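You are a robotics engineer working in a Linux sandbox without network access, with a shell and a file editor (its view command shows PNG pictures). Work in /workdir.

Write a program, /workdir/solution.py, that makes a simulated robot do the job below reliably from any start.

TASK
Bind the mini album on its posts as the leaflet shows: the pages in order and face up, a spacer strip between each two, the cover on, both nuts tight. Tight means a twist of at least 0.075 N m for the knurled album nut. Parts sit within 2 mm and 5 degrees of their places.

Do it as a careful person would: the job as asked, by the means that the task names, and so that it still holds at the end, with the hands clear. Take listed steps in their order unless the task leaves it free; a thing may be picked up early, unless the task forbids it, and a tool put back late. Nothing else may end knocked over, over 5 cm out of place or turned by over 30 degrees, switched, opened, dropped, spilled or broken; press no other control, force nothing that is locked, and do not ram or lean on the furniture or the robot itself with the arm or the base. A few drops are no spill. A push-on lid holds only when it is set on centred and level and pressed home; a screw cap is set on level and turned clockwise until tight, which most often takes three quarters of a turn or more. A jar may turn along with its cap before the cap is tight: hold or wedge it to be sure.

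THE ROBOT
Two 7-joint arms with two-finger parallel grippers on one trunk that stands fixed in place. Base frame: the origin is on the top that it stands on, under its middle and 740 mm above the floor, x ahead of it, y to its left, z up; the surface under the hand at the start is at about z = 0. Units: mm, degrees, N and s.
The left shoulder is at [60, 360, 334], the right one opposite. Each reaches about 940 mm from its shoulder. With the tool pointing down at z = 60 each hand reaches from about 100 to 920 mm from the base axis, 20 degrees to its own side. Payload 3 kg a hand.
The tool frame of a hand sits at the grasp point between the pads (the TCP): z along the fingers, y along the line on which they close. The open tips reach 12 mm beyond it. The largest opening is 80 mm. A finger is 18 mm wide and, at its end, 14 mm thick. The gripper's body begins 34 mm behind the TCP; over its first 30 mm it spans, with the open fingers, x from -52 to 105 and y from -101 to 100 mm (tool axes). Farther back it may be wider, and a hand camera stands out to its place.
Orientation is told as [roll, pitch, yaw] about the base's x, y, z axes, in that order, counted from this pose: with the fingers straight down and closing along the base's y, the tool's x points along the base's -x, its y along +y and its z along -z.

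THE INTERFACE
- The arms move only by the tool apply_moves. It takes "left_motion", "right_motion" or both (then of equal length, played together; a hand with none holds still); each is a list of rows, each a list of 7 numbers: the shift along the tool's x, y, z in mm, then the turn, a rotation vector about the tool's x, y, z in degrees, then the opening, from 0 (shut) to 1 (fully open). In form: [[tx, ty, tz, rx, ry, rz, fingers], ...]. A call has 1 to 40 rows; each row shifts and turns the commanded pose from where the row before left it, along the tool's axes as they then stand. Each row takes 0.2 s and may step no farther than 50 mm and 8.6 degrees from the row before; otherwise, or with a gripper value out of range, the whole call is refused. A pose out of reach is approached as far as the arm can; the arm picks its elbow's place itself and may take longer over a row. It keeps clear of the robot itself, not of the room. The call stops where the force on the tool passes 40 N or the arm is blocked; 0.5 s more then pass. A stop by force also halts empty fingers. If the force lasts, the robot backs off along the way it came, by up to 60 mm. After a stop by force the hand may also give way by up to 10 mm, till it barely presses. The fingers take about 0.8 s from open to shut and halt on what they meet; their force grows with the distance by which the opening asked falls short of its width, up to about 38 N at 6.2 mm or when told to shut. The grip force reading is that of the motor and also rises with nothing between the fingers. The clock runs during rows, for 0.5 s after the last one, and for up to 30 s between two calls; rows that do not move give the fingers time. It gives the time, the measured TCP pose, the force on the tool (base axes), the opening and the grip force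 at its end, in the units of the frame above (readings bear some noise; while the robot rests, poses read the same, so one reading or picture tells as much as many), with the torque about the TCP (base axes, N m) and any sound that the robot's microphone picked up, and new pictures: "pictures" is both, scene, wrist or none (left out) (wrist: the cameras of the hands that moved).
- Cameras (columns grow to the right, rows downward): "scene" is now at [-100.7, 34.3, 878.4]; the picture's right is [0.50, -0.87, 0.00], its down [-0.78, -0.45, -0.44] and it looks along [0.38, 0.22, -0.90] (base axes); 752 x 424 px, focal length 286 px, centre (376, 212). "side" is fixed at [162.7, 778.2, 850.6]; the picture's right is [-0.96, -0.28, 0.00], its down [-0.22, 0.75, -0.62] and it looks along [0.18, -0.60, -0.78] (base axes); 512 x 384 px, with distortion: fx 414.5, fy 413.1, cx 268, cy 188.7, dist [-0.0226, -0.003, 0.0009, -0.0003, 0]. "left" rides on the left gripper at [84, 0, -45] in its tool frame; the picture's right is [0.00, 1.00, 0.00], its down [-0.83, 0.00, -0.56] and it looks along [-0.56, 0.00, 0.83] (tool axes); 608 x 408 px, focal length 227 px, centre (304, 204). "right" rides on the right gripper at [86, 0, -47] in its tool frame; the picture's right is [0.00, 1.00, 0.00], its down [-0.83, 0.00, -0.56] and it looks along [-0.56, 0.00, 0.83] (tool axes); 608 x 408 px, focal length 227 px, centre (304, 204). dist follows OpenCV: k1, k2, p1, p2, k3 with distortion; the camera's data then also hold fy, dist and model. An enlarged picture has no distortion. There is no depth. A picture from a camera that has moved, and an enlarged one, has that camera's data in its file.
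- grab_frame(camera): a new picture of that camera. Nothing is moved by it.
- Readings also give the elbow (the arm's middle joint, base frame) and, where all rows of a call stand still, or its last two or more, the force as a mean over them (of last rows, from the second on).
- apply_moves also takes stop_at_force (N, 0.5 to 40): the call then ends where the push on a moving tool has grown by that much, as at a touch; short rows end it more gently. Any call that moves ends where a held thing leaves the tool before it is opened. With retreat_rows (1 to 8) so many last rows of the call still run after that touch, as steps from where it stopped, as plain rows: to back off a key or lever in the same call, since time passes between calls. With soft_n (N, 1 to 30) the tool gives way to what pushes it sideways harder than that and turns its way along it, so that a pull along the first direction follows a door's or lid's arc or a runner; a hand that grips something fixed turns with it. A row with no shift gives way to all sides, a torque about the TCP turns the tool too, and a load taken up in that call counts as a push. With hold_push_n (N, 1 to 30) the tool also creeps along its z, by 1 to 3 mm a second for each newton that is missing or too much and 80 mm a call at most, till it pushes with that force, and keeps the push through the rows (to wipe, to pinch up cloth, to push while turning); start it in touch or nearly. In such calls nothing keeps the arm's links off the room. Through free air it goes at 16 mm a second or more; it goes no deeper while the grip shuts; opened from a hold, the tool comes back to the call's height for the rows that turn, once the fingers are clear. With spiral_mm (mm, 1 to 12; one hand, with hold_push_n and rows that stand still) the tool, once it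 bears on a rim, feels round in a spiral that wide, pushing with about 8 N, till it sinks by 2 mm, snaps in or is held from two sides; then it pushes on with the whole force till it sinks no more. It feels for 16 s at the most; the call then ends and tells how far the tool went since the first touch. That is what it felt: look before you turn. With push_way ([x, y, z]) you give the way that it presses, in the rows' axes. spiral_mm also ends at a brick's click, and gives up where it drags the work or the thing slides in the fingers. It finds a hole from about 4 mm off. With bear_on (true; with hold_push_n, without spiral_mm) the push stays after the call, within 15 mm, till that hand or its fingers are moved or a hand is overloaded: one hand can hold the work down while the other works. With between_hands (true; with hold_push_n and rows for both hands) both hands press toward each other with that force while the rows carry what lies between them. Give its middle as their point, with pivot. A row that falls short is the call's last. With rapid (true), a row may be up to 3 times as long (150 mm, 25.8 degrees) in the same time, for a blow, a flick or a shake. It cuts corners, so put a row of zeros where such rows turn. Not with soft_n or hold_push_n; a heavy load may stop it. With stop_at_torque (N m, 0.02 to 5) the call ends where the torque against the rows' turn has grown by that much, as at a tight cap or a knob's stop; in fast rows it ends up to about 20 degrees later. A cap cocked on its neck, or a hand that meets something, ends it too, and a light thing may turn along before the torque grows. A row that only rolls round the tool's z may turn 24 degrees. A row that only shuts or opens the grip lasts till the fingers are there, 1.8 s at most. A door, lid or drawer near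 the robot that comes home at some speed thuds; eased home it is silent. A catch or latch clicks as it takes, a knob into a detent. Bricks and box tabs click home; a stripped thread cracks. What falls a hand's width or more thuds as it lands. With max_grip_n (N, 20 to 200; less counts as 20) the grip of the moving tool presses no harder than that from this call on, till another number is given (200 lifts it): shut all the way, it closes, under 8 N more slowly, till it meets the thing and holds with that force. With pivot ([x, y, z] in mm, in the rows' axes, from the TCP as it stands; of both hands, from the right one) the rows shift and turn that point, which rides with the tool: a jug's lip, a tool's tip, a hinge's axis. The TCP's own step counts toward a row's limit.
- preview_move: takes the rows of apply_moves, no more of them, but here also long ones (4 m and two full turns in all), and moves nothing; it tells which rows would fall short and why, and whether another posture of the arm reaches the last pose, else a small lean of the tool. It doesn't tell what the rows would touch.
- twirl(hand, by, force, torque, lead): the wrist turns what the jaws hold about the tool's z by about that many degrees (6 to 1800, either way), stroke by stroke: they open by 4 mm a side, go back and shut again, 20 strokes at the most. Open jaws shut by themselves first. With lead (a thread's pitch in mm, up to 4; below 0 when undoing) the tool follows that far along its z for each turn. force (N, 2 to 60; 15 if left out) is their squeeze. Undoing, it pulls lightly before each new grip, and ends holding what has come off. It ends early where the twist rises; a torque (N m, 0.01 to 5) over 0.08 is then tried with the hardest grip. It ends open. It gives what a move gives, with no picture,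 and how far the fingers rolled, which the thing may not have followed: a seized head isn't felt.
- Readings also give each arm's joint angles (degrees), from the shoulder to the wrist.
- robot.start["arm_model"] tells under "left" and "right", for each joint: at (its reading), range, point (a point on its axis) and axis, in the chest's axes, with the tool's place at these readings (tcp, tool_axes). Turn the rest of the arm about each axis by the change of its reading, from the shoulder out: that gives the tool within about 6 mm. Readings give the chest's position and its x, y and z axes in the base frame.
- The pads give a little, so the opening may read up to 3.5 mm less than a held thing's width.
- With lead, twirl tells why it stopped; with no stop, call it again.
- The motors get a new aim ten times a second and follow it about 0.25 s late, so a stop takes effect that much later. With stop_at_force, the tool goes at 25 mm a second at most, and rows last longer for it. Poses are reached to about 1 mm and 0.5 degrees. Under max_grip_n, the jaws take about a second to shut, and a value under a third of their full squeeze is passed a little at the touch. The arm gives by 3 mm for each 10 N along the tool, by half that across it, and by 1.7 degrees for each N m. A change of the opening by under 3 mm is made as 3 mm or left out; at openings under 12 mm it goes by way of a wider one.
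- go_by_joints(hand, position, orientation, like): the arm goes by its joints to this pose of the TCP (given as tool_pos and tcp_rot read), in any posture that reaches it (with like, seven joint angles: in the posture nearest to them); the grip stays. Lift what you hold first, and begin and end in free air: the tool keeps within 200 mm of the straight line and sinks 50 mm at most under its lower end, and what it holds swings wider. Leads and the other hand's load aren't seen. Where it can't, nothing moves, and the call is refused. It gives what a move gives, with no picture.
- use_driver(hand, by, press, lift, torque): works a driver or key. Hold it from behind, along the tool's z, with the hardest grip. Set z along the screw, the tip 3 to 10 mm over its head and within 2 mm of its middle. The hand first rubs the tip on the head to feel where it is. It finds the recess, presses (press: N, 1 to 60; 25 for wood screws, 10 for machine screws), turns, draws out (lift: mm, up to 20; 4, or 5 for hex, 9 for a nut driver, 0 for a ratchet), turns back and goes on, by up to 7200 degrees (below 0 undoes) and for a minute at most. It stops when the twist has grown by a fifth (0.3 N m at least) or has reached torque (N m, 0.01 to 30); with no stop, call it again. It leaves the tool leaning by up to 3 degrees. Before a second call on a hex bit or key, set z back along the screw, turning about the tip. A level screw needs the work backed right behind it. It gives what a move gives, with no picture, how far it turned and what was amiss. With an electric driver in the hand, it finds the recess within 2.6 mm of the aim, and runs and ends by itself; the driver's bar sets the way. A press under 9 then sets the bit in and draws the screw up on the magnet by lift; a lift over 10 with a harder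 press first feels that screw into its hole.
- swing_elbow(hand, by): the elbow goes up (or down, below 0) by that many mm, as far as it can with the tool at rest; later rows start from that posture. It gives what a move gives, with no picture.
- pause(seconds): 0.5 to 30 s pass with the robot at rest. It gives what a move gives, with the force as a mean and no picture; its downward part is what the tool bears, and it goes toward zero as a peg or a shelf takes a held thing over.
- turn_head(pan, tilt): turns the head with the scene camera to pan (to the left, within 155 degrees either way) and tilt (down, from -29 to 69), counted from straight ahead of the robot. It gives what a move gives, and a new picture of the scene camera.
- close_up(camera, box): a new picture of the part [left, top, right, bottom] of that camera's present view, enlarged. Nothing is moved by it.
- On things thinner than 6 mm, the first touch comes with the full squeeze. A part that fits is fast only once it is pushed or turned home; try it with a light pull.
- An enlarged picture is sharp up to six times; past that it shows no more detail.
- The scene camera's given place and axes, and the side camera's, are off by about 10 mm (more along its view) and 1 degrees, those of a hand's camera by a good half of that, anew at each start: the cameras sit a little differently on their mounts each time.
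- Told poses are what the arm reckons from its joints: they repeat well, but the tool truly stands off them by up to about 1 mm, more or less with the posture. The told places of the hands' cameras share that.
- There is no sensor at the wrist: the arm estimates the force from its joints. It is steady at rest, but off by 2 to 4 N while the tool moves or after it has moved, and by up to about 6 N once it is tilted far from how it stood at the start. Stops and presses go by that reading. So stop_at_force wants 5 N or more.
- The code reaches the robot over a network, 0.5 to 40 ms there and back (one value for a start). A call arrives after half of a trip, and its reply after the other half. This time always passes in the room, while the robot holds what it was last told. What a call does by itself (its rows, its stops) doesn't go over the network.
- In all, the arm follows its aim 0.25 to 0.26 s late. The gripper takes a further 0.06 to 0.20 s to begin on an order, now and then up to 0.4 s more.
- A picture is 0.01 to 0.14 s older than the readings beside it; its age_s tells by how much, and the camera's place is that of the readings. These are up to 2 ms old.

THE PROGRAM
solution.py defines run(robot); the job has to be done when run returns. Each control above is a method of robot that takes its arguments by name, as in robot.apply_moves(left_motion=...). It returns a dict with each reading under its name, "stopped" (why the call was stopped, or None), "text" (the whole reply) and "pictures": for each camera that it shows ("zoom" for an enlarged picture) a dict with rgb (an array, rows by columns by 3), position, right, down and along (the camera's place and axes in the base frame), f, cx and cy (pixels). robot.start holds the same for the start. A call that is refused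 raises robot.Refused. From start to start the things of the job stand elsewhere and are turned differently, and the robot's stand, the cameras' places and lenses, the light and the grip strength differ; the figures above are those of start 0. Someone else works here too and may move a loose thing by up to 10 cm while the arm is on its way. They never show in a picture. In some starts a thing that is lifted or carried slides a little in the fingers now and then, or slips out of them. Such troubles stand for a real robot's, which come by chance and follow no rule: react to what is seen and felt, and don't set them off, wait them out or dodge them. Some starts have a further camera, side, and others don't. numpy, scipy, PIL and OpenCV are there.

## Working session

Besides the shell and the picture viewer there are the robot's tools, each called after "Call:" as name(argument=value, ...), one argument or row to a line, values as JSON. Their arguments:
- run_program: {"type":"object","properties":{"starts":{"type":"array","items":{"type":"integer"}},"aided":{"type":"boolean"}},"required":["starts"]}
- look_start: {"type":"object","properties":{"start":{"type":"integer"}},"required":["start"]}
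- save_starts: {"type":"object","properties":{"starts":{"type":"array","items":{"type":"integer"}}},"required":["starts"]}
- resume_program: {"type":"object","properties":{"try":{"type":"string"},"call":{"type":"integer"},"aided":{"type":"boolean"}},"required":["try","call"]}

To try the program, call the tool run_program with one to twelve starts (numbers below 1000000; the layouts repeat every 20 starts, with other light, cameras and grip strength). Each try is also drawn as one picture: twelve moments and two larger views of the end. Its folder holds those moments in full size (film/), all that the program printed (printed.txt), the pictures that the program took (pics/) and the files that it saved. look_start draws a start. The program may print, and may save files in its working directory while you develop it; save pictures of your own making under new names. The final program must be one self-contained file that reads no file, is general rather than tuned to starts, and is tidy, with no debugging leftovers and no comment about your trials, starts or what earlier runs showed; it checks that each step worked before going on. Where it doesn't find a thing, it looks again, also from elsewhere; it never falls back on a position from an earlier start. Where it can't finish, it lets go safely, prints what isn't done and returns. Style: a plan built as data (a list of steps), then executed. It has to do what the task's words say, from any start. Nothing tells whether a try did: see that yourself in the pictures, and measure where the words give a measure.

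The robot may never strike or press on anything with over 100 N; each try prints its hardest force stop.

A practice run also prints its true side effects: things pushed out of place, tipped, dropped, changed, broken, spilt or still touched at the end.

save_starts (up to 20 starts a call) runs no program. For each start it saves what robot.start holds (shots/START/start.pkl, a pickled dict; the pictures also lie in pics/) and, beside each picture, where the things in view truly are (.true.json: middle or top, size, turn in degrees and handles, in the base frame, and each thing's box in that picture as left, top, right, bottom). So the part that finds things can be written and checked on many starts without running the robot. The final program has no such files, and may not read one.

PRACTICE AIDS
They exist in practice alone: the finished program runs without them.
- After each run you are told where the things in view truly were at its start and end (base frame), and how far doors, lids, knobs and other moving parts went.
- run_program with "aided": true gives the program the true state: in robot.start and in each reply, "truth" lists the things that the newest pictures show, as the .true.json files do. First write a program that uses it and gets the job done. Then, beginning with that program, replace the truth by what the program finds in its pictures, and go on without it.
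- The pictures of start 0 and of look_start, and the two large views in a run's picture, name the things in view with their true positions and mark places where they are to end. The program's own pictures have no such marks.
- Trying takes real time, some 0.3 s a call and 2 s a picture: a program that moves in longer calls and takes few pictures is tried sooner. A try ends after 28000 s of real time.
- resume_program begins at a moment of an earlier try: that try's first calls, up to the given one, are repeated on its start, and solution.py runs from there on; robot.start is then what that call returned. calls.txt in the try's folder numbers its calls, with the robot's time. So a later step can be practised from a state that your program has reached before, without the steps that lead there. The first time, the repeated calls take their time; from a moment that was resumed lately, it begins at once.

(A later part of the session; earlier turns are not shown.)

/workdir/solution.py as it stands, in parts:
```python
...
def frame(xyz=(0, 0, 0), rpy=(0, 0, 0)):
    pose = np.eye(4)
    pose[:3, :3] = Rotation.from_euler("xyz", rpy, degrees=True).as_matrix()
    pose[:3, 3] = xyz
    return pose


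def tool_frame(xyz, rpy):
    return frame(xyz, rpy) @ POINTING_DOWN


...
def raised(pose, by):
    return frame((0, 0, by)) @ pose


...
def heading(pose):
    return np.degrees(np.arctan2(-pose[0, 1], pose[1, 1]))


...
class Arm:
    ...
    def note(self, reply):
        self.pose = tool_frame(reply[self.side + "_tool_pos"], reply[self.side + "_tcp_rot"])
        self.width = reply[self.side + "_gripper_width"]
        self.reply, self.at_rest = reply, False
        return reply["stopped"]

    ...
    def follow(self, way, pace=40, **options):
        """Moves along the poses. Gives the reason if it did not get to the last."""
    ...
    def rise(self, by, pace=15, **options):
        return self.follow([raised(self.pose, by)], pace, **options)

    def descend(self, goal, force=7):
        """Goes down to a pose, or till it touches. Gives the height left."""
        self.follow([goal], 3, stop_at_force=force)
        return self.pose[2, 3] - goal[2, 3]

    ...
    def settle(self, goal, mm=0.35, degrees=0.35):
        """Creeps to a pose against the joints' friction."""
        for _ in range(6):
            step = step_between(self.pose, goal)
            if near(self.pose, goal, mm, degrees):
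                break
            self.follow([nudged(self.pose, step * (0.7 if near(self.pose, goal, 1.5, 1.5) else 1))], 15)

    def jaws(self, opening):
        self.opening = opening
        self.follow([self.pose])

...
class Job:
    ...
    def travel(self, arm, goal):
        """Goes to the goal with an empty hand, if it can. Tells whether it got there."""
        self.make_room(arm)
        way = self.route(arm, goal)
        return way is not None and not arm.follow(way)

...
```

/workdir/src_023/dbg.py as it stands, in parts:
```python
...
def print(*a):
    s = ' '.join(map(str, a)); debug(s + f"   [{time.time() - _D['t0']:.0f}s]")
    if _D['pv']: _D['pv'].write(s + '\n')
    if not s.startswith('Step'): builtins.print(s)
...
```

Call:
run_program(
  starts=[152,153,154,155,156,157,158,159,166,168,177,186],
)

```text
start 152: the program ran to its end; ended at 1153 s after 798 calls; force stops 0; side effects: none; picture: runs/027_start152/film.png
truly, at the start (base frame, mm): blue album page middle [340.0, -20.0, 18.0], turned -90.0 degrees; spacer strip middle [335.0, 465.0, 16.0], turned 0.0 degrees; pink album page middle [255.0, 360.0, 18.0], turned -90.0 degrees; spacer strip middle [335.0, -125.0, 16.0], turned 0.0 degrees; green album page middle [425.0, 360.0, 18.0], turned -90.0 degrees; spacer strip middle [335.0, 515.0, 16.0], turned 0.0 degrees; yellow album page middle [255.0, -20.0, 18.0], turned -90.0 degrees; spacer strip middle [335.0, -175.0, 16.0], turned 0.0 degrees; purple album page middle [340.0, 360.0, 16.0], turned -90.0 degrees; rose-print album cover middle [425.0, -20.0, 16.0], turned -90.0 degrees; knurled album nut middle [380.0, 210.0, 12.0], turned -90.0 degrees; knurled album nut middle [396.0, 141.0, 12.0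], turned 65.0 degrees; mini album leaflet middle [608.0, 173.0, 133.0], turned -90.0 degrees; grey craft board middle [350.0, 170.0, 7.0], turned -90.0 degrees; keepsake lid middle [590.0, -450.0, 19.0], turned -90.0 degrees; album back with posts middle [280.0, 170.0, 30.0], turned -90.0 degrees
truly, at the end (base frame, mm): blue album page middle [280.0, 170.0, 15.0], turned -89.0 degrees; spacer strip middle [298.0, 171.0, 16.0], turned 91.0 degrees; pink album page middle [280.0, 170.0, 22.0], turned -89.0 degrees; spacer strip middle [298.0, 171.0, 30.0], turned 91.0 degrees; green album page middle [280.0, 170.0, 29.0], turned -89.0 degrees; spacer strip middle [298.0, 170.0, 23.0], turned 91.0 degrees; yellow album page middle [280.0, 170.0, 36.0], turned -89.0 degrees; spacer strip middle [298.0, 171.0, 37.0], turned 91.0 degrees; purple album page middle [280.0, 170.0, 41.0], turned -89.0 degrees; rose-print album cover middle [280.0, 170.0, 44.0], turned -89.0 degrees; knurled album nut middle [298.0, 210.0, 53.0], turned -133.0 degrees; knurled album nut middle [299.0, 130.0, 53.0], turned 20.0 degrees; keepsake box middle [345.0, -450.0, 24.0], turned -90.0 degrees; napkin middle [549.0, 785.0, 25.0], its own corners [[580.0, 877.0, 2.0], [527.0, 819.0, 10.0], [568.0, 668.0, 0.0], [619.0, 694.0, 48.0]], 18% lying open; keepsake lid middle [590.0, -450.0, 19.0], turned -90.0 degrees
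Step 1: draw the hands back
Step 2: find the board and the parts
Step 3: read the leaflet
The leaflet's order: blue, pink, green, yellow, purple
Step 4: calibrate the right camera
Step 5: calibrate the left camera
Step 6: find the posts
Step 7: put on page 1
Step 8: put on spacer 1
Step 9: put on page 2
Step 10: put on spacer 2
Step 11: put on page 3
Step 12: put on spacer 3
Step 13: put on page 4
Step 14: put on spacer 4
Step 15: put on page 5
Step 16: put on the cover
Step 17: screw the first nut tight
Step 18: screw the second nut tight
  Trying again: the nut has moved
Step 19: make sure the first nut is still tight
Step 20: clear the hands
The album is bound.

start 153: the program ran to its end; ended at 1127 s after 841 calls; force stops 0; side effects: none; picture: runs/027_start153/film.png
truly, at the start (base frame, mm): blue album page middle [340.0, -20.0, 18.0], turned -90.0 degrees; spacer strip middle [335.0, 465.0, 16.0], turned 0.0 degrees; pink album page middle [255.0, 360.0, 18.0], turned -90.0 degrees; spacer strip middle [335.0, -125.0, 16.0], turned 0.0 degrees; green album page middle [425.0, 360.0, 18.0], turned -90.0 degrees; spacer strip middle [335.0, 515.0, 16.0], turned 0.0 degrees; yellow album page middle [255.0, -20.0, 18.0], turned -90.0 degrees; spacer strip middle [335.0, -175.0, 16.0], turned 0.0 degrees; purple album page middle [340.0, 360.0, 16.0], turned -90.0 degrees; rose-print album cover middle [425.0, -20.0, 16.0], turned -90.0 degrees; knurled album nut middle [380.0, 210.0, 12.0], turned -90.0 degrees; knurled album nut middle [377.0, 147.0, 12.0], turned -170.0 degrees; mini album leaflet middle [612.0, 166.0, 133.0], turned -90.0 degrees; keepsake lid middle [590.0, -450.0, 19.0], turned -90.0 degrees; grey craft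 board middle [350.0, 170.0, 7.0], turned -90.0 degrees; album back with posts middle [280.0, 170.0, 30.0], turned -90.0 degrees
truly, at the end (base frame, mm): blue album page middle [280.0, 170.0, 15.0], turned -89.0 degrees; spacer strip middle [299.0, 170.0, 30.0], turned 91.0 degrees; pink album page middle [280.0, 170.0, 22.0], turned -89.0 degrees; spacer strip middle [299.0, 170.0, 37.0], turned 91.0 degrees; green album page middle [280.0, 170.0, 29.0], turned -89.0 degrees; spacer strip middle [299.0, 170.0, 23.0], turned 91.0 degrees; yellow album page middle [280.0, 170.0, 36.0], turned -89.0 degrees; spacer strip middle [299.0, 170.0, 16.0], turned 91.0 degrees; purple album page middle [280.0, 170.0, 41.0], turned -89.0 degrees; rose-print album cover middle [280.0, 170.0, 44.0], turned -89.0 degrees; knurled album nut middle [298.0, 210.0, 53.0], turned -134.0 degrees; knurled album nut middle [299.0, 130.0, 53.0], turned 145.0 degrees; keepsake box middle [345.0, -450.0, 24.0], turned -90.0 degrees; napkin middle [549.0, 785.0, 25.0], its own corners [[580.0, 877.0, 2.0], [527.0, 819.0, 10.0], [568.0, 668.0, 0.0], [619.0, 694.0, 48.0]], 18% lying open; keepsake lid middle [590.0, -450.0, 19.0], turned -90.0 degrees
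Step 1: draw the hands back
Step 2: find the board and the parts
Step 3: read the leaflet
The leaflet's order: blue, pink, green, yellow, purple
Step 4: calibrate the right camera
Step 5: calibrate the left camera
Step 6: find the posts
Step 7: put on page 1
Step 8: put on spacer 1
Step 9: put on page 2
Step 10: put on spacer 2
Step 11: put on page 3
Step 12: put on spacer 3
Step 13: put on page 4
Step 14: put on spacer 4
Step 15: put on page 5
Step 16: put on the cover
Step 17: screw the first nut tight
Step 18: screw the second nut tight
Step 19: make sure the first nut is still tight
Step 20: clear the hands
The album is bound.

start 154: the program ran to its end; ended at 1148 s after 795 calls; force stops 0; side effects: none; picture: runs/027_start154/film.png
truly, at the start (base frame, mm): blue album page middle [340.0, -20.0, 18.0], turned -90.0 degrees; spacer strip middle [335.0, 465.0, 16.0], turned 0.0 degrees; pink album page middle [255.0, 360.0, 18.0], turned -90.0 degrees; spacer strip middle [335.0, -125.0, 16.0], turned 0.0 degrees; green album page middle [425.0, 360.0, 18.0], turned -90.0 degrees; spacer strip middle [335.0, 515.0, 16.0], turned 0.0 degrees; yellow album page middle [255.0, -20.0, 18.0], turned -90.0 degrees; spacer strip middle [335.0, -175.0, 16.0], turned 0.0 degrees; purple album page middle [340.0, 360.0, 16.0], turned -90.0 degrees; rose-print album cover middle [425.0, -20.0, 16.0], turned -90.0 degrees; knurled album nut middle [380.0, 210.0, 12.0], turned -90.0 degrees; knurled album nut middle [394.0, 129.0, 12.0], turned 46.0 degrees; mini album leaflet middle [614.0, 173.0, 133.0], turned -92.0 degrees; keepsake lid middle [590.0, -450.0, 19.0], turned -90.0 degrees; grey craft board middle [350.0, 170.0, 7.0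], turned -90.0 degrees; album back with posts middle [280.0, 170.0, 30.0], turned -90.0 degrees
truly, at the end (base frame, mm): blue album page middle [280.0, 170.0, 15.0], turned -90.0 degrees; spacer strip middle [299.0, 171.0, 16.0], turned 90.0 degrees; pink album page middle [280.0, 171.0, 22.0], turned -90.0 degrees; spacer strip middle [299.0, 170.0, 30.0], turned 90.0 degrees; green album page middle [280.0, 171.0, 29.0], turned -90.0 degrees; spacer strip middle [299.0, 171.0, 23.0], turned 90.0 degrees; yellow album page middle [280.0, 170.0, 36.0], turned -90.0 degrees; spacer strip middle [299.0, 170.0, 37.0], turned 90.0 degrees; purple album page middle [280.0, 171.0, 41.0], turned -90.0 degrees; rose-print album cover middle [280.0, 170.0, 44.0], turned -90.0 degrees; knurled album nut middle [299.0, 210.0, 53.0], turned -136.0 degrees; knurled album nut middle [298.0, 130.0, 53.0], turned 4.0 degrees; keepsake box middle [345.0, -450.0, 24.0], turned -90.0 degrees; napkin middle [549.0, 785.0, 25.0], its own corners [[580.0, 877.0, 2.0], [527.0, 819.0, 10.0], [568.0, 668.0, 0.0], [619.0, 694.0, 48.0]], 18% lying open; keepsake lid middle [590.0, -450.0, 19.0], turned -90.0 degrees
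Step 1: draw the hands back
Step 2: find the board and the parts
Step 3: read the leaflet
The leaflet's order: blue, pink, green, yellow, purple
Step 4: calibrate the right camera
Step 5: calibrate the left camera
Step 6: find the posts
Step 7: put on page 1
Step 8: put on spacer 1
Step 9: put on page 2
Step 10: put on spacer 2
Step 11: put on page 3
Step 12: put on spacer 3
Step 13: put on page 4
Step 14: put on spacer 4
Step 15: put on page 5
Step 16: put on the cover
Step 17: screw the first nut tight
Step 18: screw the second nut tight
Step 19: make sure the first nut is still tight
Step 20: clear the hands
The album is bound.

start 155: the program ran to its end; ended at 1167 s after 801 calls; force stops 0; side effects: none; picture: runs/027_start155/film.png
truly, at the start (base frame, mm): blue album page middle [340.0, -20.0, 18.0], turned -90.0 degrees; spacer strip middle [335.0, 465.0, 16.0], turned 0.0 degrees; pink album page middle [255.0, 360.0, 18.0], turned -90.0 degrees; spacer strip middle [335.0, -125.0, 16.0], turned 0.0 degrees; green album page middle [425.0, 360.0, 18.0], turned -90.0 degrees; spacer strip middle [335.0, 515.0, 16.0], turned 0.0 degrees; yellow album page middle [255.0, -20.0, 18.0], turned -90.0 degrees; spacer strip middle [335.0, -175.0, 16.0], turned 0.0 degrees; purple album page middle [340.0, 360.0, 16.0], turned -90.0 degrees; rose-print album cover middle [425.0, -20.0, 16.0], turned -90.0 degrees; knurled album nut middle [380.0, 210.0, 12.0], turned -90.0 degrees; knurled album nut middle [366.0, 124.0, 12.0], turned 178.0 degrees; mini album leaflet middle [614.0, 196.0, 133.0], turned -88.0 degrees; grey craft board middle [350.0, 170.0, 7.0], turned -90.0 degrees; keepsake lid middle [590.0, -450.0, 19.0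], turned -90.0 degrees; album back with posts middle [280.0, 170.0, 30.0], turned -90.0 degrees
truly, at the end (base frame, mm): blue album page middle [280.0, 170.0, 15.0], turned -90.0 degrees; spacer strip middle [298.0, 170.0, 37.0], turned 90.0 degrees; pink album page middle [280.0, 170.0, 22.0], turned -90.0 degrees; spacer strip middle [298.0, 170.0, 23.0], turned 90.0 degrees; green album page middle [280.0, 170.0, 29.0], turned -90.0 degrees; spacer strip middle [298.0, 170.0, 16.0], turned 90.0 degrees; yellow album page middle [280.0, 170.0, 36.0], turned -90.0 degrees; spacer strip middle [298.0, 170.0, 30.0], turned 90.0 degrees; purple album page middle [280.0, 170.0, 41.0], turned -90.0 degrees; rose-print album cover middle [280.0, 170.0, 44.0], turned -90.0 degrees; knurled album nut middle [298.0, 210.0, 53.0], turned -135.0 degrees; knurled album nut middle [298.0, 130.0, 53.0], turned 134.0 degrees; keepsake box middle [345.0, -450.0, 24.0], turned -90.0 degrees; napkin middle [549.0, 785.0, 25.0], its own corners [[580.0, 877.0, 2.0], [527.0, 819.0, 10.0], [568.0, 668.0, 0.0], [619.0, 694.0, 48.0]], 18% lying open; keepsake lid middle [590.0, -450.0, 19.0], turned -90.0 degrees
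Step 1: draw the hands back
Step 2: find the board and the parts
Step 3: read the leaflet
The leaflet's order: blue, pink, green, yellow, purple
Step 4: calibrate the right camera
Step 5: calibrate the left camera
Step 6: find the posts
Step 7: put on page 1
Step 8: put on spacer 1
Step 9: put on page 2
Step 10: put on spacer 2
Step 11: put on page 3
Step 12: put on spacer 3
Step 13: put on page 4
Step 14: put on spacer 4
Step 15: put on page 5
Step 16: put on the cover
Step 17: screw the first nut tight
Step 18: screw the second nut tight
Step 19: make sure the first nut is still tight
Step 20: clear the hands
The album is bound.

start 156: the program ran to its end; ended at 1163 s after 782 calls; force stops 0; side effects: none; picture: runs/027_start156/film.png
truly, at the start (base frame, mm): blue album page middle [340.0, -20.0, 18.0], turned -90.0 degrees; spacer strip middle [335.0, 465.0, 16.0], turned 0.0 degrees; pink album page middle [255.0, 360.0, 18.0], turned -90.0 degrees; spacer strip middle [335.0, -125.0, 16.0], turned 0.0 degrees; green album page middle [425.0, 360.0, 18.0], turned -90.0 degrees; spacer strip middle [335.0, 515.0, 16.0], turned 0.0 degrees; yellow album page middle [255.0, -20.0, 18.0], turned -90.0 degrees; spacer strip middle [335.0, -175.0, 16.0], turned 0.0 degrees; purple album page middle [340.0, 360.0, 16.0], turned -90.0 degrees; rose-print album cover middle [425.0, -20.0, 16.0], turned -90.0 degrees; knurled album nut middle [360.0, 232.0, 12.0], turned 68.0 degrees; knurled album nut middle [380.0, 130.0, 12.0], turned -90.0 degrees; mini album leaflet middle [619.0, 160.0, 133.0], turned -89.0 degrees; keepsake lid middle [590.0, -450.0, 19.0], turned -90.0 degrees; grey craft board middle [350.0, 170.0, 7.0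], turned -90.0 degrees; keepsake box middle [345.0, -450.0, 24.0], turned -90.0 degrees
truly, at the end (base frame, mm): blue album page middle [279.0, 171.0, 15.0], turned -90.0 degrees; spacer strip middle [298.0, 170.0, 16.0], turned 90.0 degrees; pink album page middle [279.0, 170.0, 22.0], turned -90.0 degrees; spacer strip middle [298.0, 170.0, 37.0], turned 91.0 degrees; green album page middle [279.0, 170.0, 29.0], turned -90.0 degrees; spacer strip middle [298.0, 171.0, 23.0], turned 90.0 degrees; yellow album page middle [279.0, 170.0, 36.0], turned -90.0 degrees; spacer strip middle [298.0, 171.0, 30.0], turned 90.0 degrees; purple album page middle [280.0, 170.0, 41.0], turned -89.0 degrees; rose-print album cover middle [280.0, 170.0, 44.0], turned -89.0 degrees; knurled album nut middle [298.0, 211.0, 53.0], turned 70.0 degrees; knurled album nut middle [299.0, 131.0, 53.0], turned -135.0 degrees; keepsake box middle [345.0, -450.0, 24.0], turned -90.0 degrees; napkin middle [549.0, 785.0, 25.0], its own corners [[580.0, 877.0, 2.0], [527.0, 819.0, 10.0], [568.0, 668.0, 0.0], [619.0, 694.0, 48.0]], 18% lying open; keepsake lid middle [590.0, -450.0, 19.0], turned -90.0 degrees
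Step 1: draw the hands back
Step 2: find the board and the parts
Step 3: read the leaflet
The leaflet's order: blue, pink, green, yellow, purple
Step 4: calibrate the right camera
Step 5: calibrate the left camera
Step 6: find the posts
Step 7: put on page 1
Step 8: put on spacer 1
Step 9: put on page 2
Step 10: put on spacer 2
Step 11: put on page 3
Step 12: put on spacer 3
Step 13: put on page 4
Step 14: put on spacer 4
Step 15: put on page 5
Step 16: put on the cover
Step 17: screw the first nut tight
Step 18: screw the second nut tight
Step 19: make sure the first nut is still tight
Step 20: clear the hands
The album is bound.

start 157: the program ran to its end; ended at 1257 s after 915 calls; force stops 0; side effects: none; picture: runs/027_start157/film.png
truly, at the start (base frame, mm): blue album page middle [290.0, 30.0, 18.0], turned -90.0 degrees; spacer strip middle [285.0, 515.0, 16.0], turned 0.0 degrees; pink album page middle [205.0, 410.0, 18.0], turned -90.0 degrees; spacer strip middle [285.0, -75.0, 16.0], turned 0.0 degrees; green album page middle [375.0, 410.0, 18.0], turned -90.0 degrees; spacer strip middle [285.0, 565.0, 16.0], turned 0.0 degrees; yellow album page middle [205.0, 30.0, 18.0], turned -90.0 degrees; spacer strip middle [285.0, -125.0, 16.0], turned 0.0 degrees; purple album page middle [290.0, 410.0, 16.0], turned -90.0 degrees; rose-print album cover middle [375.0, 30.0, 16.0], turned -90.0 degrees; knurled album nut middle [330.0, 260.0, 12.0], turned -90.0 degrees; knurled album nut middle [312.0, 198.0, 12.0], turned -24.0 degrees; mini album leaflet middle [570.0, 230.0, 133.0], turned -89.0 degrees; grey craft board middle [300.0, 220.0, 7.0], turned -90.0 degrees; album back with posts middle [230.0, 220.0,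 30.0], turned -90.0 degrees; keepsake lid middle [540.0, -400.0, 19.0], turned -90.0 degrees
truly, at the end (base frame, mm): blue album page middle [229.0, 221.0, 15.0], turned -90.0 degrees; spacer strip middle [248.0, 220.0, 23.0], turned 90.0 degrees; pink album page middle [229.0, 220.0, 22.0], turned -90.0 degrees; spacer strip middle [248.0, 220.0, 37.0], turned 90.0 degrees; green album page middle [229.0, 220.0, 29.0], turned -90.0 degrees; spacer strip middle [248.0, 221.0, 30.0], turned 90.0 degrees; yellow album page middle [229.0, 220.0, 36.0], turned -90.0 degrees; spacer strip middle [248.0, 220.0, 16.0], turned 90.0 degrees; purple album page middle [229.0, 220.0, 41.0], turned -90.0 degrees; rose-print album cover middle [229.0, 220.0, 44.0], turned -90.0 degrees; knurled album nut middle [248.0, 180.0, 53.0], turned -90.0 degrees; knurled album nut middle [248.0, 260.0, 53.0], turned 77.0 degrees; keepsake box middle [295.0, -400.0, 24.0], turned -90.0 degrees; napkin middle [499.0, 835.0, 25.0], its own corners [[529.0, 927.0, 2.0], [477.0, 869.0, 10.0], [518.0, 718.0, 0.0], [569.0, 744.0, 48.0]], 18% lying open; keepsake lid middle [540.0, -400.0, 19.0], turned -90.0 degrees
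Step 1: draw the hands back
Step 2: find the board and the parts
Step 3: read the leaflet
The leaflet's order: blue, pink, green, yellow, purple
Step 4: calibrate the right camera
Step 5: calibrate the left camera
Step 6: find the posts
Step 7: put on page 1
Step 8: put on spacer 1
Step 9: put on page 2
Step 10: put on spacer 2
Step 11: put on page 3
Step 12: put on spacer 3
Step 13: put on page 4
Step 14: put on spacer 4
Step 15: put on page 5
Step 16: put on the cover
Step 17: screw the first nut tight
  Trying again: the nut has moved
Step 18: screw the second nut tight
Step 19: make sure the first nut is still tight
Step 20: clear the hands
The album is bound.

start 158: the program ran to its end; ended at 1317 s after 971 calls; force stops 0; side effects: none; picture: runs/027_start158/film.png
truly, at the start (base frame, mm): blue album page middle [290.0, 30.0, 18.0], turned -90.0 degrees; spacer strip middle [285.0, 515.0, 16.0], turned 0.0 degrees; pink album page middle [205.0, 410.0, 18.0], turned -90.0 degrees; spacer strip middle [285.0, -75.0, 16.0], turned 0.0 degrees; green album page middle [375.0, 410.0, 18.0], turned -90.0 degrees; spacer strip middle [285.0, 565.0, 16.0], turned 0.0 degrees; yellow album page middle [205.0, 30.0, 18.0], turned -90.0 degrees; spacer strip middle [285.0, -125.0, 16.0], turned 0.0 degrees; purple album page middle [290.0, 410.0, 16.0], turned -90.0 degrees; rose-print album cover middle [375.0, 30.0, 16.0], turned -90.0 degrees; knurled album nut middle [330.0, 260.0, 12.0], turned -90.0 degrees; knurled album nut middle [330.0, 180.0, 12.0], turned -90.0 degrees; mini album leaflet middle [570.0, 223.0, 133.0], turned -89.0 degrees; grey craft board middle [300.0, 220.0, 7.0], turned -90.0 degrees; keepsake lid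 middle [540.0, -400.0, 19.0], turned -90.0 degrees; album back with posts middle [230.0, 220.0, 30.0], turned -90.0 degrees
truly, at the end (base frame, mm): blue album page middle [230.0, 220.0, 15.0], turned -90.0 degrees; spacer strip middle [249.0, 220.0, 23.0], turned 90.0 degrees; pink album page middle [230.0, 220.0, 22.0], turned -90.0 degrees; spacer strip middle [249.0, 220.0, 37.0], turned 90.0 degrees; green album page middle [231.0, 220.0, 29.0], turned -90.0 degrees; spacer strip middle [249.0, 220.0, 30.0], turned 90.0 degrees; yellow album page middle [231.0, 220.0, 36.0], turned -90.0 degrees; spacer strip middle [249.0, 220.0, 16.0], turned 90.0 degrees; purple album page middle [231.0, 220.0, 41.0], turned -90.0 degrees; rose-print album cover middle [231.0, 220.0, 44.0], turned -90.0 degrees; knurled album nut middle [249.0, 260.0, 53.0], turned -136.0 degrees; knurled album nut middle [249.0, 180.0, 53.0], turned -136.0 degrees; keepsake box middle [295.0, -400.0, 24.0], turned -90.0 degrees; napkin middle [499.0, 835.0, 25.0], its own corners [[530.0, 927.0, 2.0], [477.0, 869.0, 10.0], [518.0, 718.0, 0.0], [569.0, 744.0, 48.0]], 18% lying open; keepsake lid middle [540.0, -400.0, 19.0], turned -90.0 degrees
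Step 1: draw the hands back
Step 2: find the board and the parts
Step 3: read the leaflet
The leaflet's order: blue, pink, green, yellow, purple
Step 4: calibrate the right camera
Step 5: calibrate the left camera
Step 6: find the posts
Step 7: put on page 1
Step 8: put on spacer 1
Step 9: put on page 2
Step 10: put on spacer 2
Step 11: put on page 3
  Trying again: the green slipped out of the fingers
Step 12: put on spacer 3
Step 13: put on page 4
Step 14: put on spacer 4
Step 15: put on page 5
Step 16: put on the cover
Step 17: screw the first nut tight
Step 18: screw the second nut tight
Step 19: make sure the first nut is still tight
Step 20: clear the hands
The album is bound.

start 159: the program ran to its end; ended at 1146 s after 841 calls; force stops 0; side effects: none; picture: runs/027_start159/film.png
truly, at the start (base frame, mm): blue album page middle [290.0, -120.0, 18.0], turned -90.0 degrees; spacer strip middle [285.0, 365.0, 16.0], turned 0.0 degrees; pink album page middle [205.0, 260.0, 18.0], turned -90.0 degrees; spacer strip middle [285.0, -225.0, 16.0], turned 0.0 degrees; green album page middle [375.0, 260.0, 18.0], turned -90.0 degrees; spacer strip middle [285.0, 415.0, 16.0], turned 0.0 degrees; yellow album page middle [205.0, -120.0, 18.0], turned -90.0 degrees; spacer strip middle [285.0, -275.0, 16.0], turned 0.0 degrees; purple album page middle [290.0, 260.0, 16.0], turned -90.0 degrees; rose-print album cover middle [375.0, -120.0, 16.0], turned -90.0 degrees; knurled album nut middle [330.0, 110.0, 12.0], turned -90.0 degrees; knurled album nut middle [330.0, 30.0, 12.0], turned -90.0 degrees; mini album leaflet middle [563.0, 53.0, 133.0], turned -90.0 degrees; keepsake lid middle [540.0, -550.0, 19.0], turned -90.0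 degrees; grey craft board middle [300.0, 70.0, 7.0], turned -90.0 degrees; keepsake box middle [295.0, -550.0, 24.0], turned -90.0 degrees
truly, at the end (base frame, mm): blue album page middle [229.0, 70.0, 15.0], turned -90.0 degrees; spacer strip middle [248.0, 70.0, 37.0], turned -90.0 degrees; pink album page middle [229.0, 70.0, 22.0], turned -90.0 degrees; spacer strip middle [248.0, 70.0, 23.0], turned 90.0 degrees; green album page middle [229.0, 70.0, 29.0], turned -90.0 degrees; spacer strip middle [248.0, 70.0, 30.0], turned 90.0 degrees; yellow album page middle [229.0, 70.0, 36.0], turned -90.0 degrees; spacer strip middle [248.0, 70.0, 16.0], turned 90.0 degrees; purple album page middle [230.0, 70.0, 41.0], turned -90.0 degrees; rose-print album cover middle [230.0, 70.0, 44.0], turned -90.0 degrees; knurled album nut middle [248.0, 30.0, 53.0], turned -135.0 degrees; knurled album nut middle [248.0, 110.0, 53.0], turned -135.0 degrees; keepsake box middle [295.0, -550.0, 24.0], turned -90.0 degrees; napkin middle [499.0, 685.0, 25.0], its own corners [[529.0, 777.0, 2.0], [477.0, 719.0, 10.0], [518.0, 568.0, 0.0], [569.0, 594.0, 48.0]], 18% lying open; keepsake lid middle [540.0, -550.0, 19.0], turned -90.0 degrees
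Step 1: draw the hands back
Step 2: find the board and the parts
Step 3: read the leaflet
The leaflet's order: blue, pink, green, yellow, purple
Step 4: calibrate the right camera
Step 5: calibrate the left camera
Step 6: find the posts
Step 7: put on page 1
Step 8: put on spacer 1
Step 9: put on page 2
Step 10: put on spacer 2
Step 11: put on page 3
Step 12: put on spacer 3
Step 13: put on page 4
Step 14: put on spacer 4
Step 15: put on page 5
Step 16: put on the cover
Step 17: screw the first nut tight
Step 18: screw the second nut tight
Step 19: make sure the first nut is still tight
Step 20: clear the hands
The album is bound.

start 166: the program ran to its end; ended at 1574 s after 979 calls; force stops 0; side effects: none; picture: runs/027_start166/film.png
truly, at the start (base frame, mm): blue album page middle [290.0, 80.0, 18.0], turned -90.0 degrees; spacer strip middle [285.0, 565.0, 16.0], turned 0.0 degrees; pink album page middle [205.0, 460.0, 18.0], turned -90.0 degrees; spacer strip middle [285.0, -25.0, 16.0], turned 0.0 degrees; green album page middle [375.0, 460.0, 18.0], turned -90.0 degrees; spacer strip middle [285.0, 615.0, 16.0], turned 0.0 degrees; yellow album page middle [205.0, 80.0, 18.0], turned -90.0 degrees; spacer strip middle [285.0, -75.0, 16.0], turned 0.0 degrees; purple album page middle [290.0, 460.0, 16.0], turned -90.0 degrees; rose-print album cover middle [375.0, 80.0, 16.0], turned -90.0 degrees; knurled album nut middle [330.0, 310.0, 12.0], turned -90.0 degrees; knurled album nut middle [330.0, 230.0, 12.0], turned -90.0 degrees; mini album leaflet middle [564.0, 252.0, 133.0], turned -92.0 degrees; grey craft board middle [300.0, 270.0, 7.0], turned -90.0 degrees; album back with posts middle [230.0, 270.0, 30.0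], turned -90.0 degrees; keepsake lid middle [540.0, -350.0, 19.0], turned -90.0 degrees
truly, at the end (base frame, mm): blue album page middle [230.0, 270.0, 15.0], turned -90.0 degrees; spacer strip middle [249.0, 270.0, 16.0], turned 90.0 degrees; pink album page middle [230.0, 270.0, 22.0], turned -90.0 degrees; spacer strip middle [249.0, 270.0, 23.0], turned 90.0 degrees; green album page middle [230.0, 270.0, 29.0], turned -90.0 degrees; spacer strip middle [249.0, 270.0, 37.0], turned 90.0 degrees; yellow album page middle [230.0, 270.0, 36.0], turned -90.0 degrees; spacer strip middle [249.0, 270.0, 30.0], turned 90.0 degrees; purple album page middle [231.0, 270.0, 41.0], turned -90.0 degrees; rose-print album cover middle [231.0, 270.0, 44.0], turned -90.0 degrees; knurled album nut middle [249.0, 311.0, 53.0], turned -66.0 degrees; knurled album nut middle [249.0, 231.0, 53.0], turned -136.0 degrees; keepsake box middle [295.0, -350.0, 24.0], turned -90.0 degrees; napkin middle [499.0, 885.0, 25.0], its own corners [[530.0, 977.0, 2.0], [477.0, 919.0, 10.0], [518.0, 768.0, 0.0], [569.0, 794.0, 48.0]], 18% lying open
Step 1: draw the hands back
Step 2: find the board and the parts
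Step 3: read the leaflet
The leaflet's order: blue, pink, green, yellow, purple
Step 4: calibrate the right camera
Step 5: calibrate the left camera
Step 6: find the posts
Step 7: put on page 1
Step 8: put on spacer 1
Step 9: put on page 2
Step 10: put on spacer 2
Step 11: put on page 3
  Trying again: no grip fits the green where it lies
Step 12: put on spacer 3
Step 13: put on page 4
Step 14: put on spacer 4
Step 15: put on page 5
Step 16: put on the cover
Step 17: screw the first nut tight
Step 18: screw the second nut tight
Step 19: make sure the first nut is still tight
Step 20: clear the hands
The album is bound.

start 168: the program ran to its end; ended at 1330 s after 918 calls; force stops 0; side effects: none; picture: runs/027_start168/film.png
truly, at the start (base frame, mm): blue album page middle [340.0, 80.0, 18.0], turned -90.0 degrees; spacer strip middle [335.0, 565.0, 16.0], turned 0.0 degrees; pink album page middle [255.0, 460.0, 18.0], turned -90.0 degrees; spacer strip middle [335.0, -25.0, 16.0], turned 0.0 degrees; green album page middle [425.0, 460.0, 18.0], turned -90.0 degrees; spacer strip middle [335.0, 615.0, 16.0], turned 0.0 degrees; yellow album page middle [255.0, 80.0, 18.0], turned -90.0 degrees; spacer strip middle [335.0, -75.0, 16.0], turned 0.0 degrees; purple album page middle [340.0, 460.0, 16.0], turned -90.0 degrees; rose-print album cover middle [425.0, 80.0, 16.0], turned -90.0 degrees; knurled album nut middle [367.0, 316.0, 12.0], turned -117.0 degrees; knurled album nut middle [380.0, 230.0, 12.0], turned -90.0 degrees; mini album leaflet middle [612.0, 253.0, 133.0], turned -90.0 degrees; grey craft board middle [350.0, 270.0, 7.0], turned -90.0 degrees; album back with posts middle [280.0, 270.0, 30.0], turned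 -90.0 degrees; keepsake lid middle [590.0, -350.0, 19.0], turned -90.0 degrees
truly, at the end (base frame, mm): blue album page middle [280.0, 270.0, 15.0], turned -89.0 degrees; spacer strip middle [299.0, 271.0, 23.0], turned 91.0 degrees; pink album page middle [280.0, 270.0, 22.0], turned -89.0 degrees; spacer strip middle [299.0, 271.0, 30.0], turned 91.0 degrees; green album page middle [280.0, 270.0, 29.0], turned -89.0 degrees; spacer strip middle [299.0, 271.0, 37.0], turned 91.0 degrees; yellow album page middle [280.0, 270.0, 36.0], turned -89.0 degrees; spacer strip middle [299.0, 271.0, 16.0], turned 91.0 degrees; purple album page middle [281.0, 271.0, 41.0], turned -90.0 degrees; rose-print album cover middle [281.0, 271.0, 44.0], turned -90.0 degrees; knurled album nut middle [299.0, 231.0, 53.0], turned -162.0 degrees; knurled album nut middle [298.0, 311.0, 53.0], turned -135.0 degrees; keepsake box middle [345.0, -350.0, 24.0], turned -90.0 degrees; napkin middle [549.0, 885.0, 25.0], its own corners [[580.0, 977.0, 2.0], [527.0, 919.0, 10.0], [568.0, 768.0, 0.0], [619.0, 794.0, 48.0]], 18% lying open
Step 1: draw the hands back
Step 2: find the board and the parts
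Step 3: read the leaflet
The leaflet's order: blue, pink, green, yellow, purple
Step 4: calibrate the right camera
Step 5: calibrate the left camera
Step 6: find the posts
Step 7: put on page 1
Step 8: put on spacer 1
  Trying again: the spacer slipped out of the fingers
Step 9: put on page 2
Step 10: put on spacer 2
Step 11: put on page 3
Step 12: put on spacer 3
Step 13: put on page 4
Step 14: put on spacer 4
  Trying again: the spacer slipped out of the fingers
Step 15: put on page 5
Step 16: put on the cover
Step 17: screw the first nut tight
Step 18: screw the second nut tight
Step 19: make sure the first nut is still tight
Step 20: clear the hands
The album is bound.

start 177: the program ran to its end; ended at 1280 s after 953 calls; force stops 0; side effects: none; picture: runs/027_start177/film.png
truly, at the start (base frame, mm): blue album page middle [290.0, 30.0, 18.0], turned -90.0 degrees; spacer strip middle [285.0, 515.0, 16.0], turned 0.0 degrees; pink album page middle [205.0, 410.0, 18.0], turned -90.0 degrees; spacer strip middle [285.0, -75.0, 16.0], turned 0.0 degrees; green album page middle [375.0, 410.0, 18.0], turned -90.0 degrees; spacer strip middle [285.0, 565.0, 16.0], turned 0.0 degrees; yellow album page middle [205.0, 30.0, 18.0], turned -90.0 degrees; spacer strip middle [285.0, -125.0, 16.0], turned 0.0 degrees; purple album page middle [290.0, 410.0, 16.0], turned -90.0 degrees; rose-print album cover middle [375.0, 30.0, 16.0], turned -90.0 degrees; knurled album nut middle [330.0, 260.0, 12.0], turned -90.0 degrees; knurled album nut middle [312.0, 198.0, 12.0], turned -24.0 degrees; mini album leaflet middle [570.0, 230.0, 133.0], turned -89.0 degrees; keepsake lid middle [540.0, -400.0, 19.0], turned -90.0 degrees; grey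 craft board middle [300.0, 220.0, 7.0], turned -90.0 degrees; album back with posts middle [230.0, 220.0, 30.0], turned -90.0 degrees
truly, at the end (base frame, mm): blue album page middle [230.0, 220.0, 15.0], turned -91.0 degrees; spacer strip middle [249.0, 220.0, 23.0], turned 89.0 degrees; pink album page middle [230.0, 220.0, 22.0], turned -91.0 degrees; spacer strip middle [248.0, 220.0, 37.0], turned 90.0 degrees; green album page middle [230.0, 220.0, 29.0], turned -90.0 degrees; spacer strip middle [248.0, 220.0, 30.0], turned 90.0 degrees; yellow album page middle [230.0, 220.0, 36.0], turned -90.0 degrees; spacer strip middle [249.0, 220.0, 16.0], turned 89.0 degrees; purple album page middle [230.0, 220.0, 41.0], turned -91.0 degrees; rose-print album cover middle [230.0, 220.0, 44.0], turned -91.0 degrees; knurled album nut middle [249.0, 260.0, 53.0], turned -136.0 degrees; knurled album nut middle [248.0, 180.0, 53.0], turned -23.0 degrees; keepsake box middle [295.0, -400.0, 24.0], turned -90.0 degrees; napkin middle [499.0, 835.0, 25.0], its own corners [[530.0, 927.0, 2.0], [477.0, 869.0, 10.0], [518.0, 718.0, 0.0], [569.0, 744.0, 48.0]], 18% lying open; keepsake lid middle [540.0, -400.0, 19.0], turned -90.0 degrees
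Step 1: draw the hands back
Step 2: find the board and the parts
Step 3: read the leaflet
The leaflet's order: blue, pink, green, yellow, purple
Step 4: calibrate the right camera
Step 5: calibrate the left camera
Step 6: find the posts
Step 7: put on page 1
Step 8: put on spacer 1
Step 9: put on page 2
Step 10: put on spacer 2
Step 11: put on page 3
Step 12: put on spacer 3
Step 13: put on page 4
Step 14: put on spacer 4
Step 15: put on page 5
Step 16: put on the cover
Step 17: screw the first nut tight
Step 18: screw the second nut tight
Step 19: make sure the first nut is still tight
Step 20: clear the hands
The album is bound.

start 186: the program ran to its end; ended at 1497 s after 923 calls; force stops 0; side effects: none; picture: runs/027_start186/film.png
truly, at the start (base frame, mm): blue album page middle [290.0, 80.0, 18.0], turned -90.0 degrees; spacer strip middle [285.0, 565.0, 16.0], turned 0.0 degrees; pink album page middle [205.0, 460.0, 18.0], turned -90.0 degrees; spacer strip middle [285.0, -25.0, 16.0], turned 0.0 degrees; green album page middle [375.0, 460.0, 18.0], turned -90.0 degrees; spacer strip middle [285.0, 615.0, 16.0], turned 0.0 degrees; yellow album page middle [205.0, 80.0, 18.0], turned -90.0 degrees; spacer strip middle [285.0, -75.0, 16.0], turned 0.0 degrees; purple album page middle [290.0, 460.0, 16.0], turned -90.0 degrees; rose-print album cover middle [375.0, 80.0, 16.0], turned -90.0 degrees; knurled album nut middle [330.0, 310.0, 12.0], turned -90.0 degrees; knurled album nut middle [330.0, 230.0, 12.0], turned -90.0 degrees; mini album leaflet middle [564.0, 252.0, 133.0], turned -92.0 degrees; grey craft board middle [300.0, 270.0, 7.0], turned -90.0 degrees
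truly, at the end (base frame, mm): blue album page middle [229.0, 269.0, 15.0], turned -90.0 degrees; spacer strip middle [248.0, 270.0, 37.0], turned 90.0 degrees; pink album page middle [229.0, 269.0, 22.0], turned -90.0 degrees; spacer strip middle [248.0, 270.0, 16.0], turned 90.0 degrees; green album page middle [230.0, 269.0, 29.0], turned -90.0 degrees; spacer strip middle [248.0, 270.0, 30.0], turned 90.0 degrees; yellow album page middle [230.0, 269.0, 36.0], turned -90.0 degrees; spacer strip middle [248.0, 270.0, 23.0], turned 90.0 degrees; purple album page middle [230.0, 269.0, 41.0], turned -89.0 degrees; rose-print album cover middle [230.0, 269.0, 44.0], turned -89.0 degrees; knurled album nut middle [248.0, 230.0, 53.0], turned -135.0 degrees; knurled album nut middle [248.0, 310.0, 53.0], turned -65.0 degrees; keepsake box middle [295.0, -350.0, 24.0], turned -90.0 degrees; napkin middle [499.0, 885.0, 25.0], its own corners [[530.0, 977.0, 2.0], [477.0, 919.0, 10.0], [518.0, 768.0, 0.0], [569.0, 794.0, 48.0]], 18% lying open
Step 1: draw the hands back
Step 2: find the board and the parts
Step 3: read the leaflet
The leaflet's order: blue, pink, green, yellow, purple
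Step 4: calibrate the right camera
Step 5: calibrate the left camera
Step 6: find the posts
Step 7: put on page 1
Step 8: put on spacer 1
Step 9: put on page 2
Step 10: put on spacer 2
Step 11: put on page 3
Step 12: put on spacer 3
Step 13: put on page 4
Step 14: put on spacer 4
Step 15: put on page 5
Step 16: put on the cover
Step 17: screw the first nut tight
Step 18: screw the second nut tight
Step 19: make sure the first nut is still tight
Step 20: clear the hands
The album is bound.
```

View /workdir/runs/027_start168/film.png

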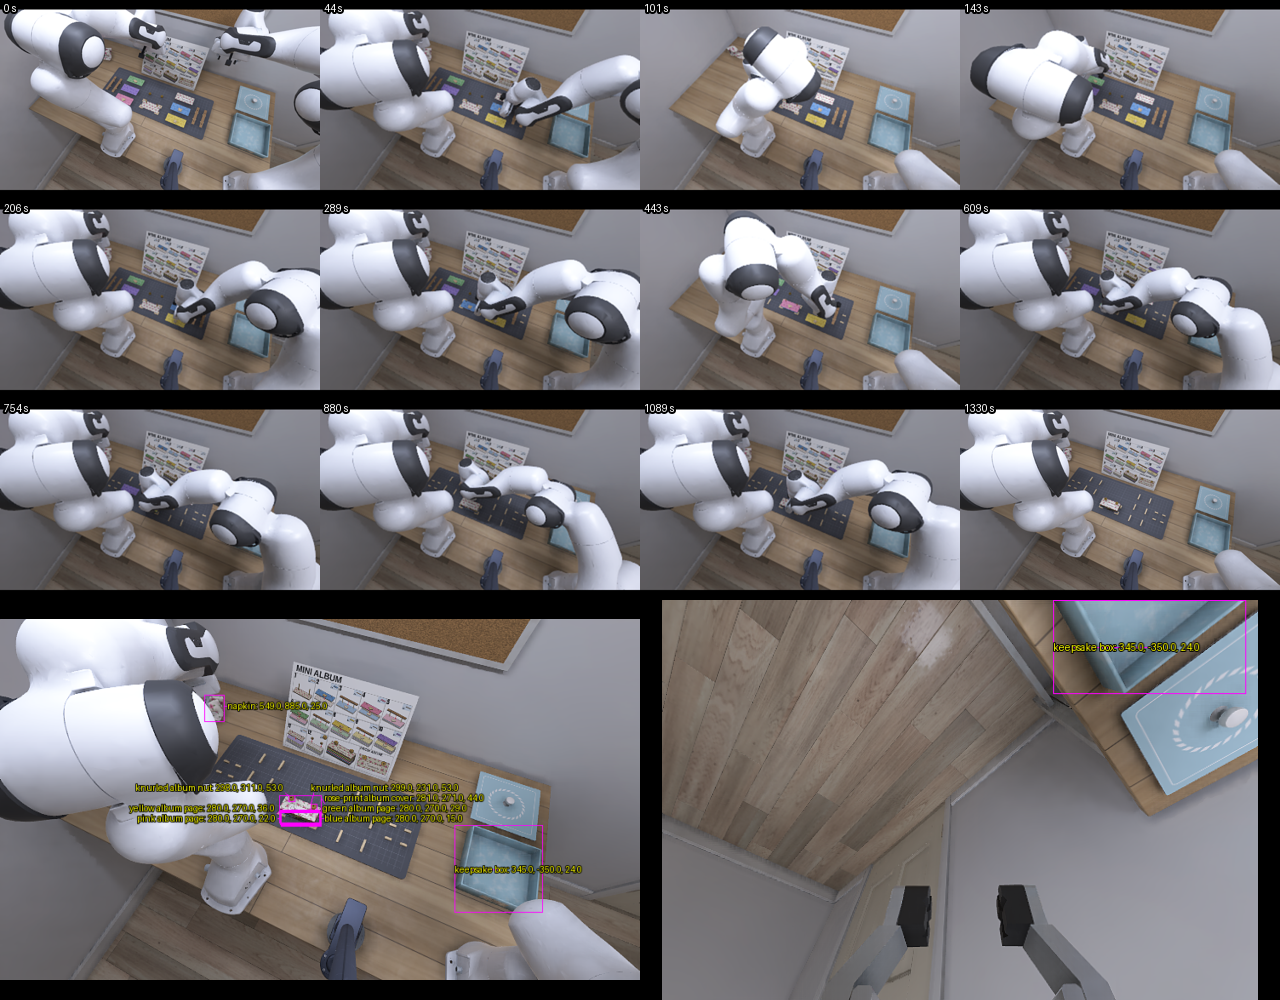

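```bash
cd /workdir; cmp solution.py dev/final_027.py && echo same; tail -4 runs/027_start159/calls.txt; python3 - <<'E'
import glob,cv2,numpy as np,os
ims=[]
for r in sorted(glob.glob('/workdir/runs/027_*')):
    f=sorted(glob.glob(r+'/pics/*.png'),key=lambda p:int(os.path.basename(p).split('_')[0]))[-1]
    im=cv2.resize(cv2.imread(f)[::-1,::-1].copy(),(456,306)); cv2.putText(im,r[-3:],(5,298),0,.7,(0,255,255),2); ims.append(im)
cv2.imwrite('/workdir/dev/a.png',np.vstack([np.hstack(ims[i:i+4]) for i in range(0,12,4)]))
E
```

```text
same
838 1140.3 s apply_moves
839 1140.4 s preview_move
840 1142.7 s apply_moves
841 1146.0 s go_by_joints
```

View /workdir/dev/a.png

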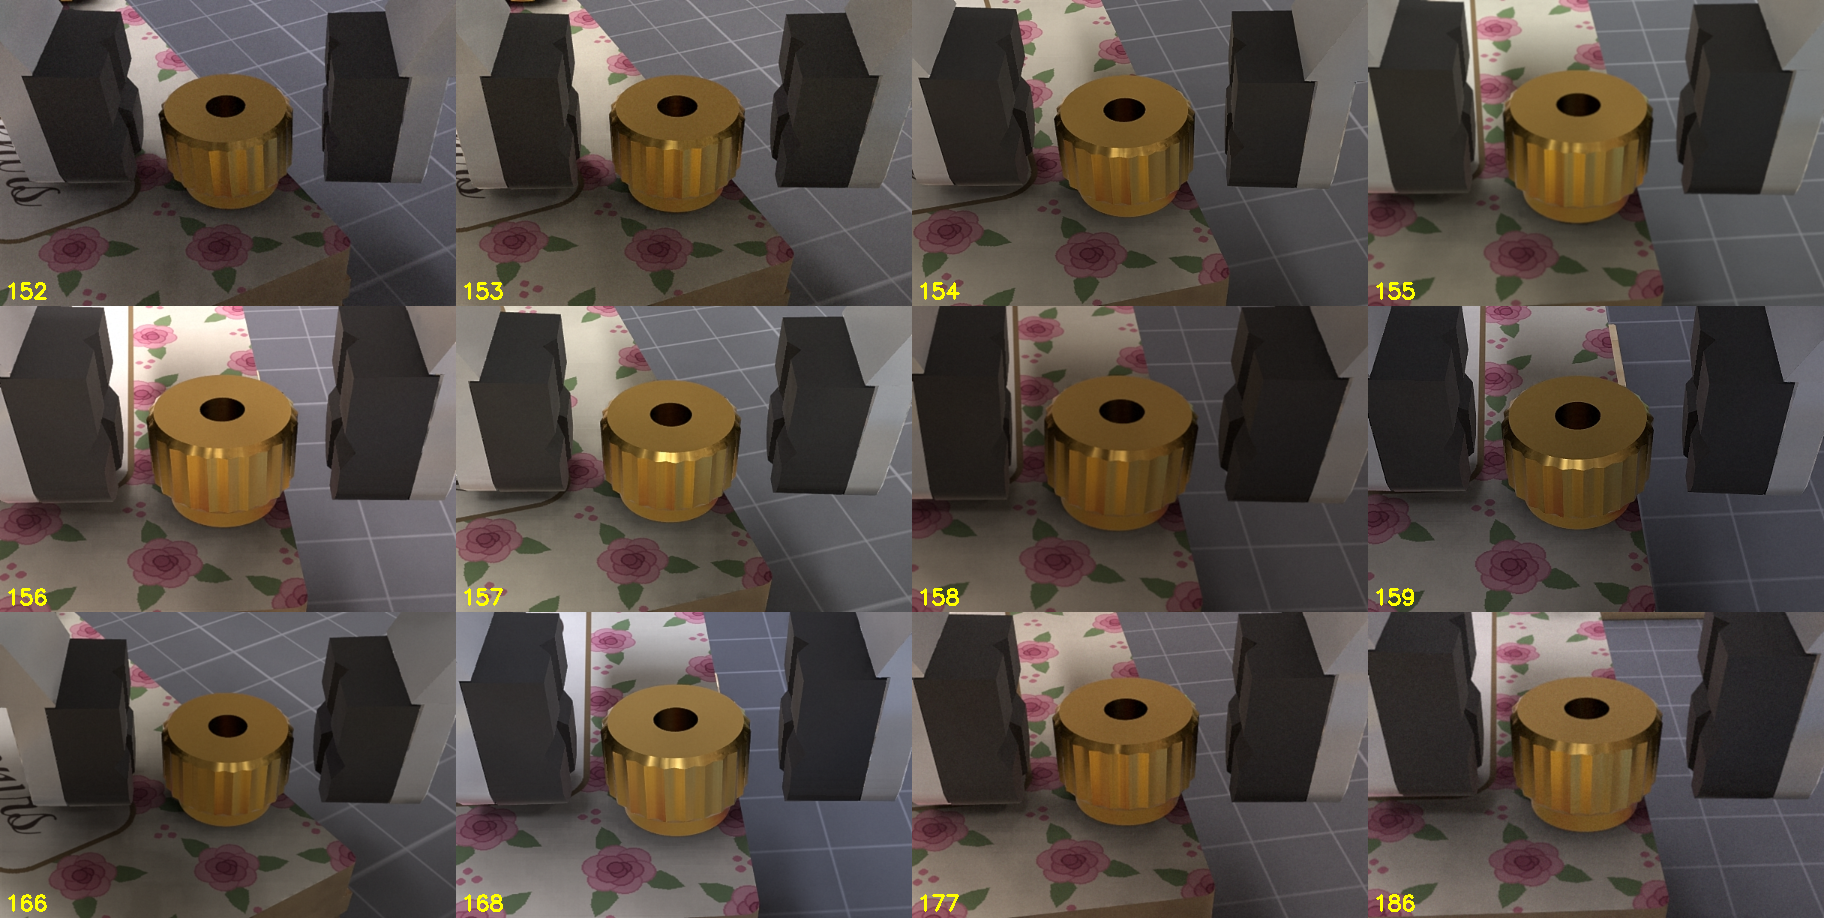

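```bash
cd /workdir && cp dev/final_027.py solution.py; cat >> solution.py <<'E'

def run(robot):
    robot.start['pictures'] = {s: robot.grab_frame(camera=s)['pictures'][s] for s in ('left', 'right')}
    job = Job(robot); arm = job.right; job.left.parked = True
    def nut_yaw(y):
        t = [t for t in robot.grab_frame(camera='right')['truth'] if 'nut' in t['name'] and abs(t['centre'][1] - y) < 9]
        return [(a['centre'], a['yaw']) for a in t]
    def twist():
        arm.note(robot.pause(seconds=1)); return arm.reply['right_ft_torque'][2]
    for y in (110, 30):
        arm.opening = 31; goal = tool_frame((248, y, 63), (0, 0, 100))
        job.travel(arm, raised(goal, 25)); arm.descend(goal); arm.settle(goal, 0.5, 0.5)
        print('nut', nut_yaw(y), 'open twist', twist())
        for sign, name in ((1, 'clockwise'), (-1, 'anticlockwise')):
            arm.jaws(0); zero = twist(); out = []
            for i in range(6):
                arm.follow([arm.pose @ frame(rpy=(0, 0, 2.0 * sign))])
                out.append((round(float(heading(arm.pose)), 1), round(twist() - zero, 3), nut_yaw(y)[0][1]))
            print(' ', name, 'zero', zero, out)
            arm.jaws(31)
        arm.rise(30)
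E
```

```text
(no output)
```

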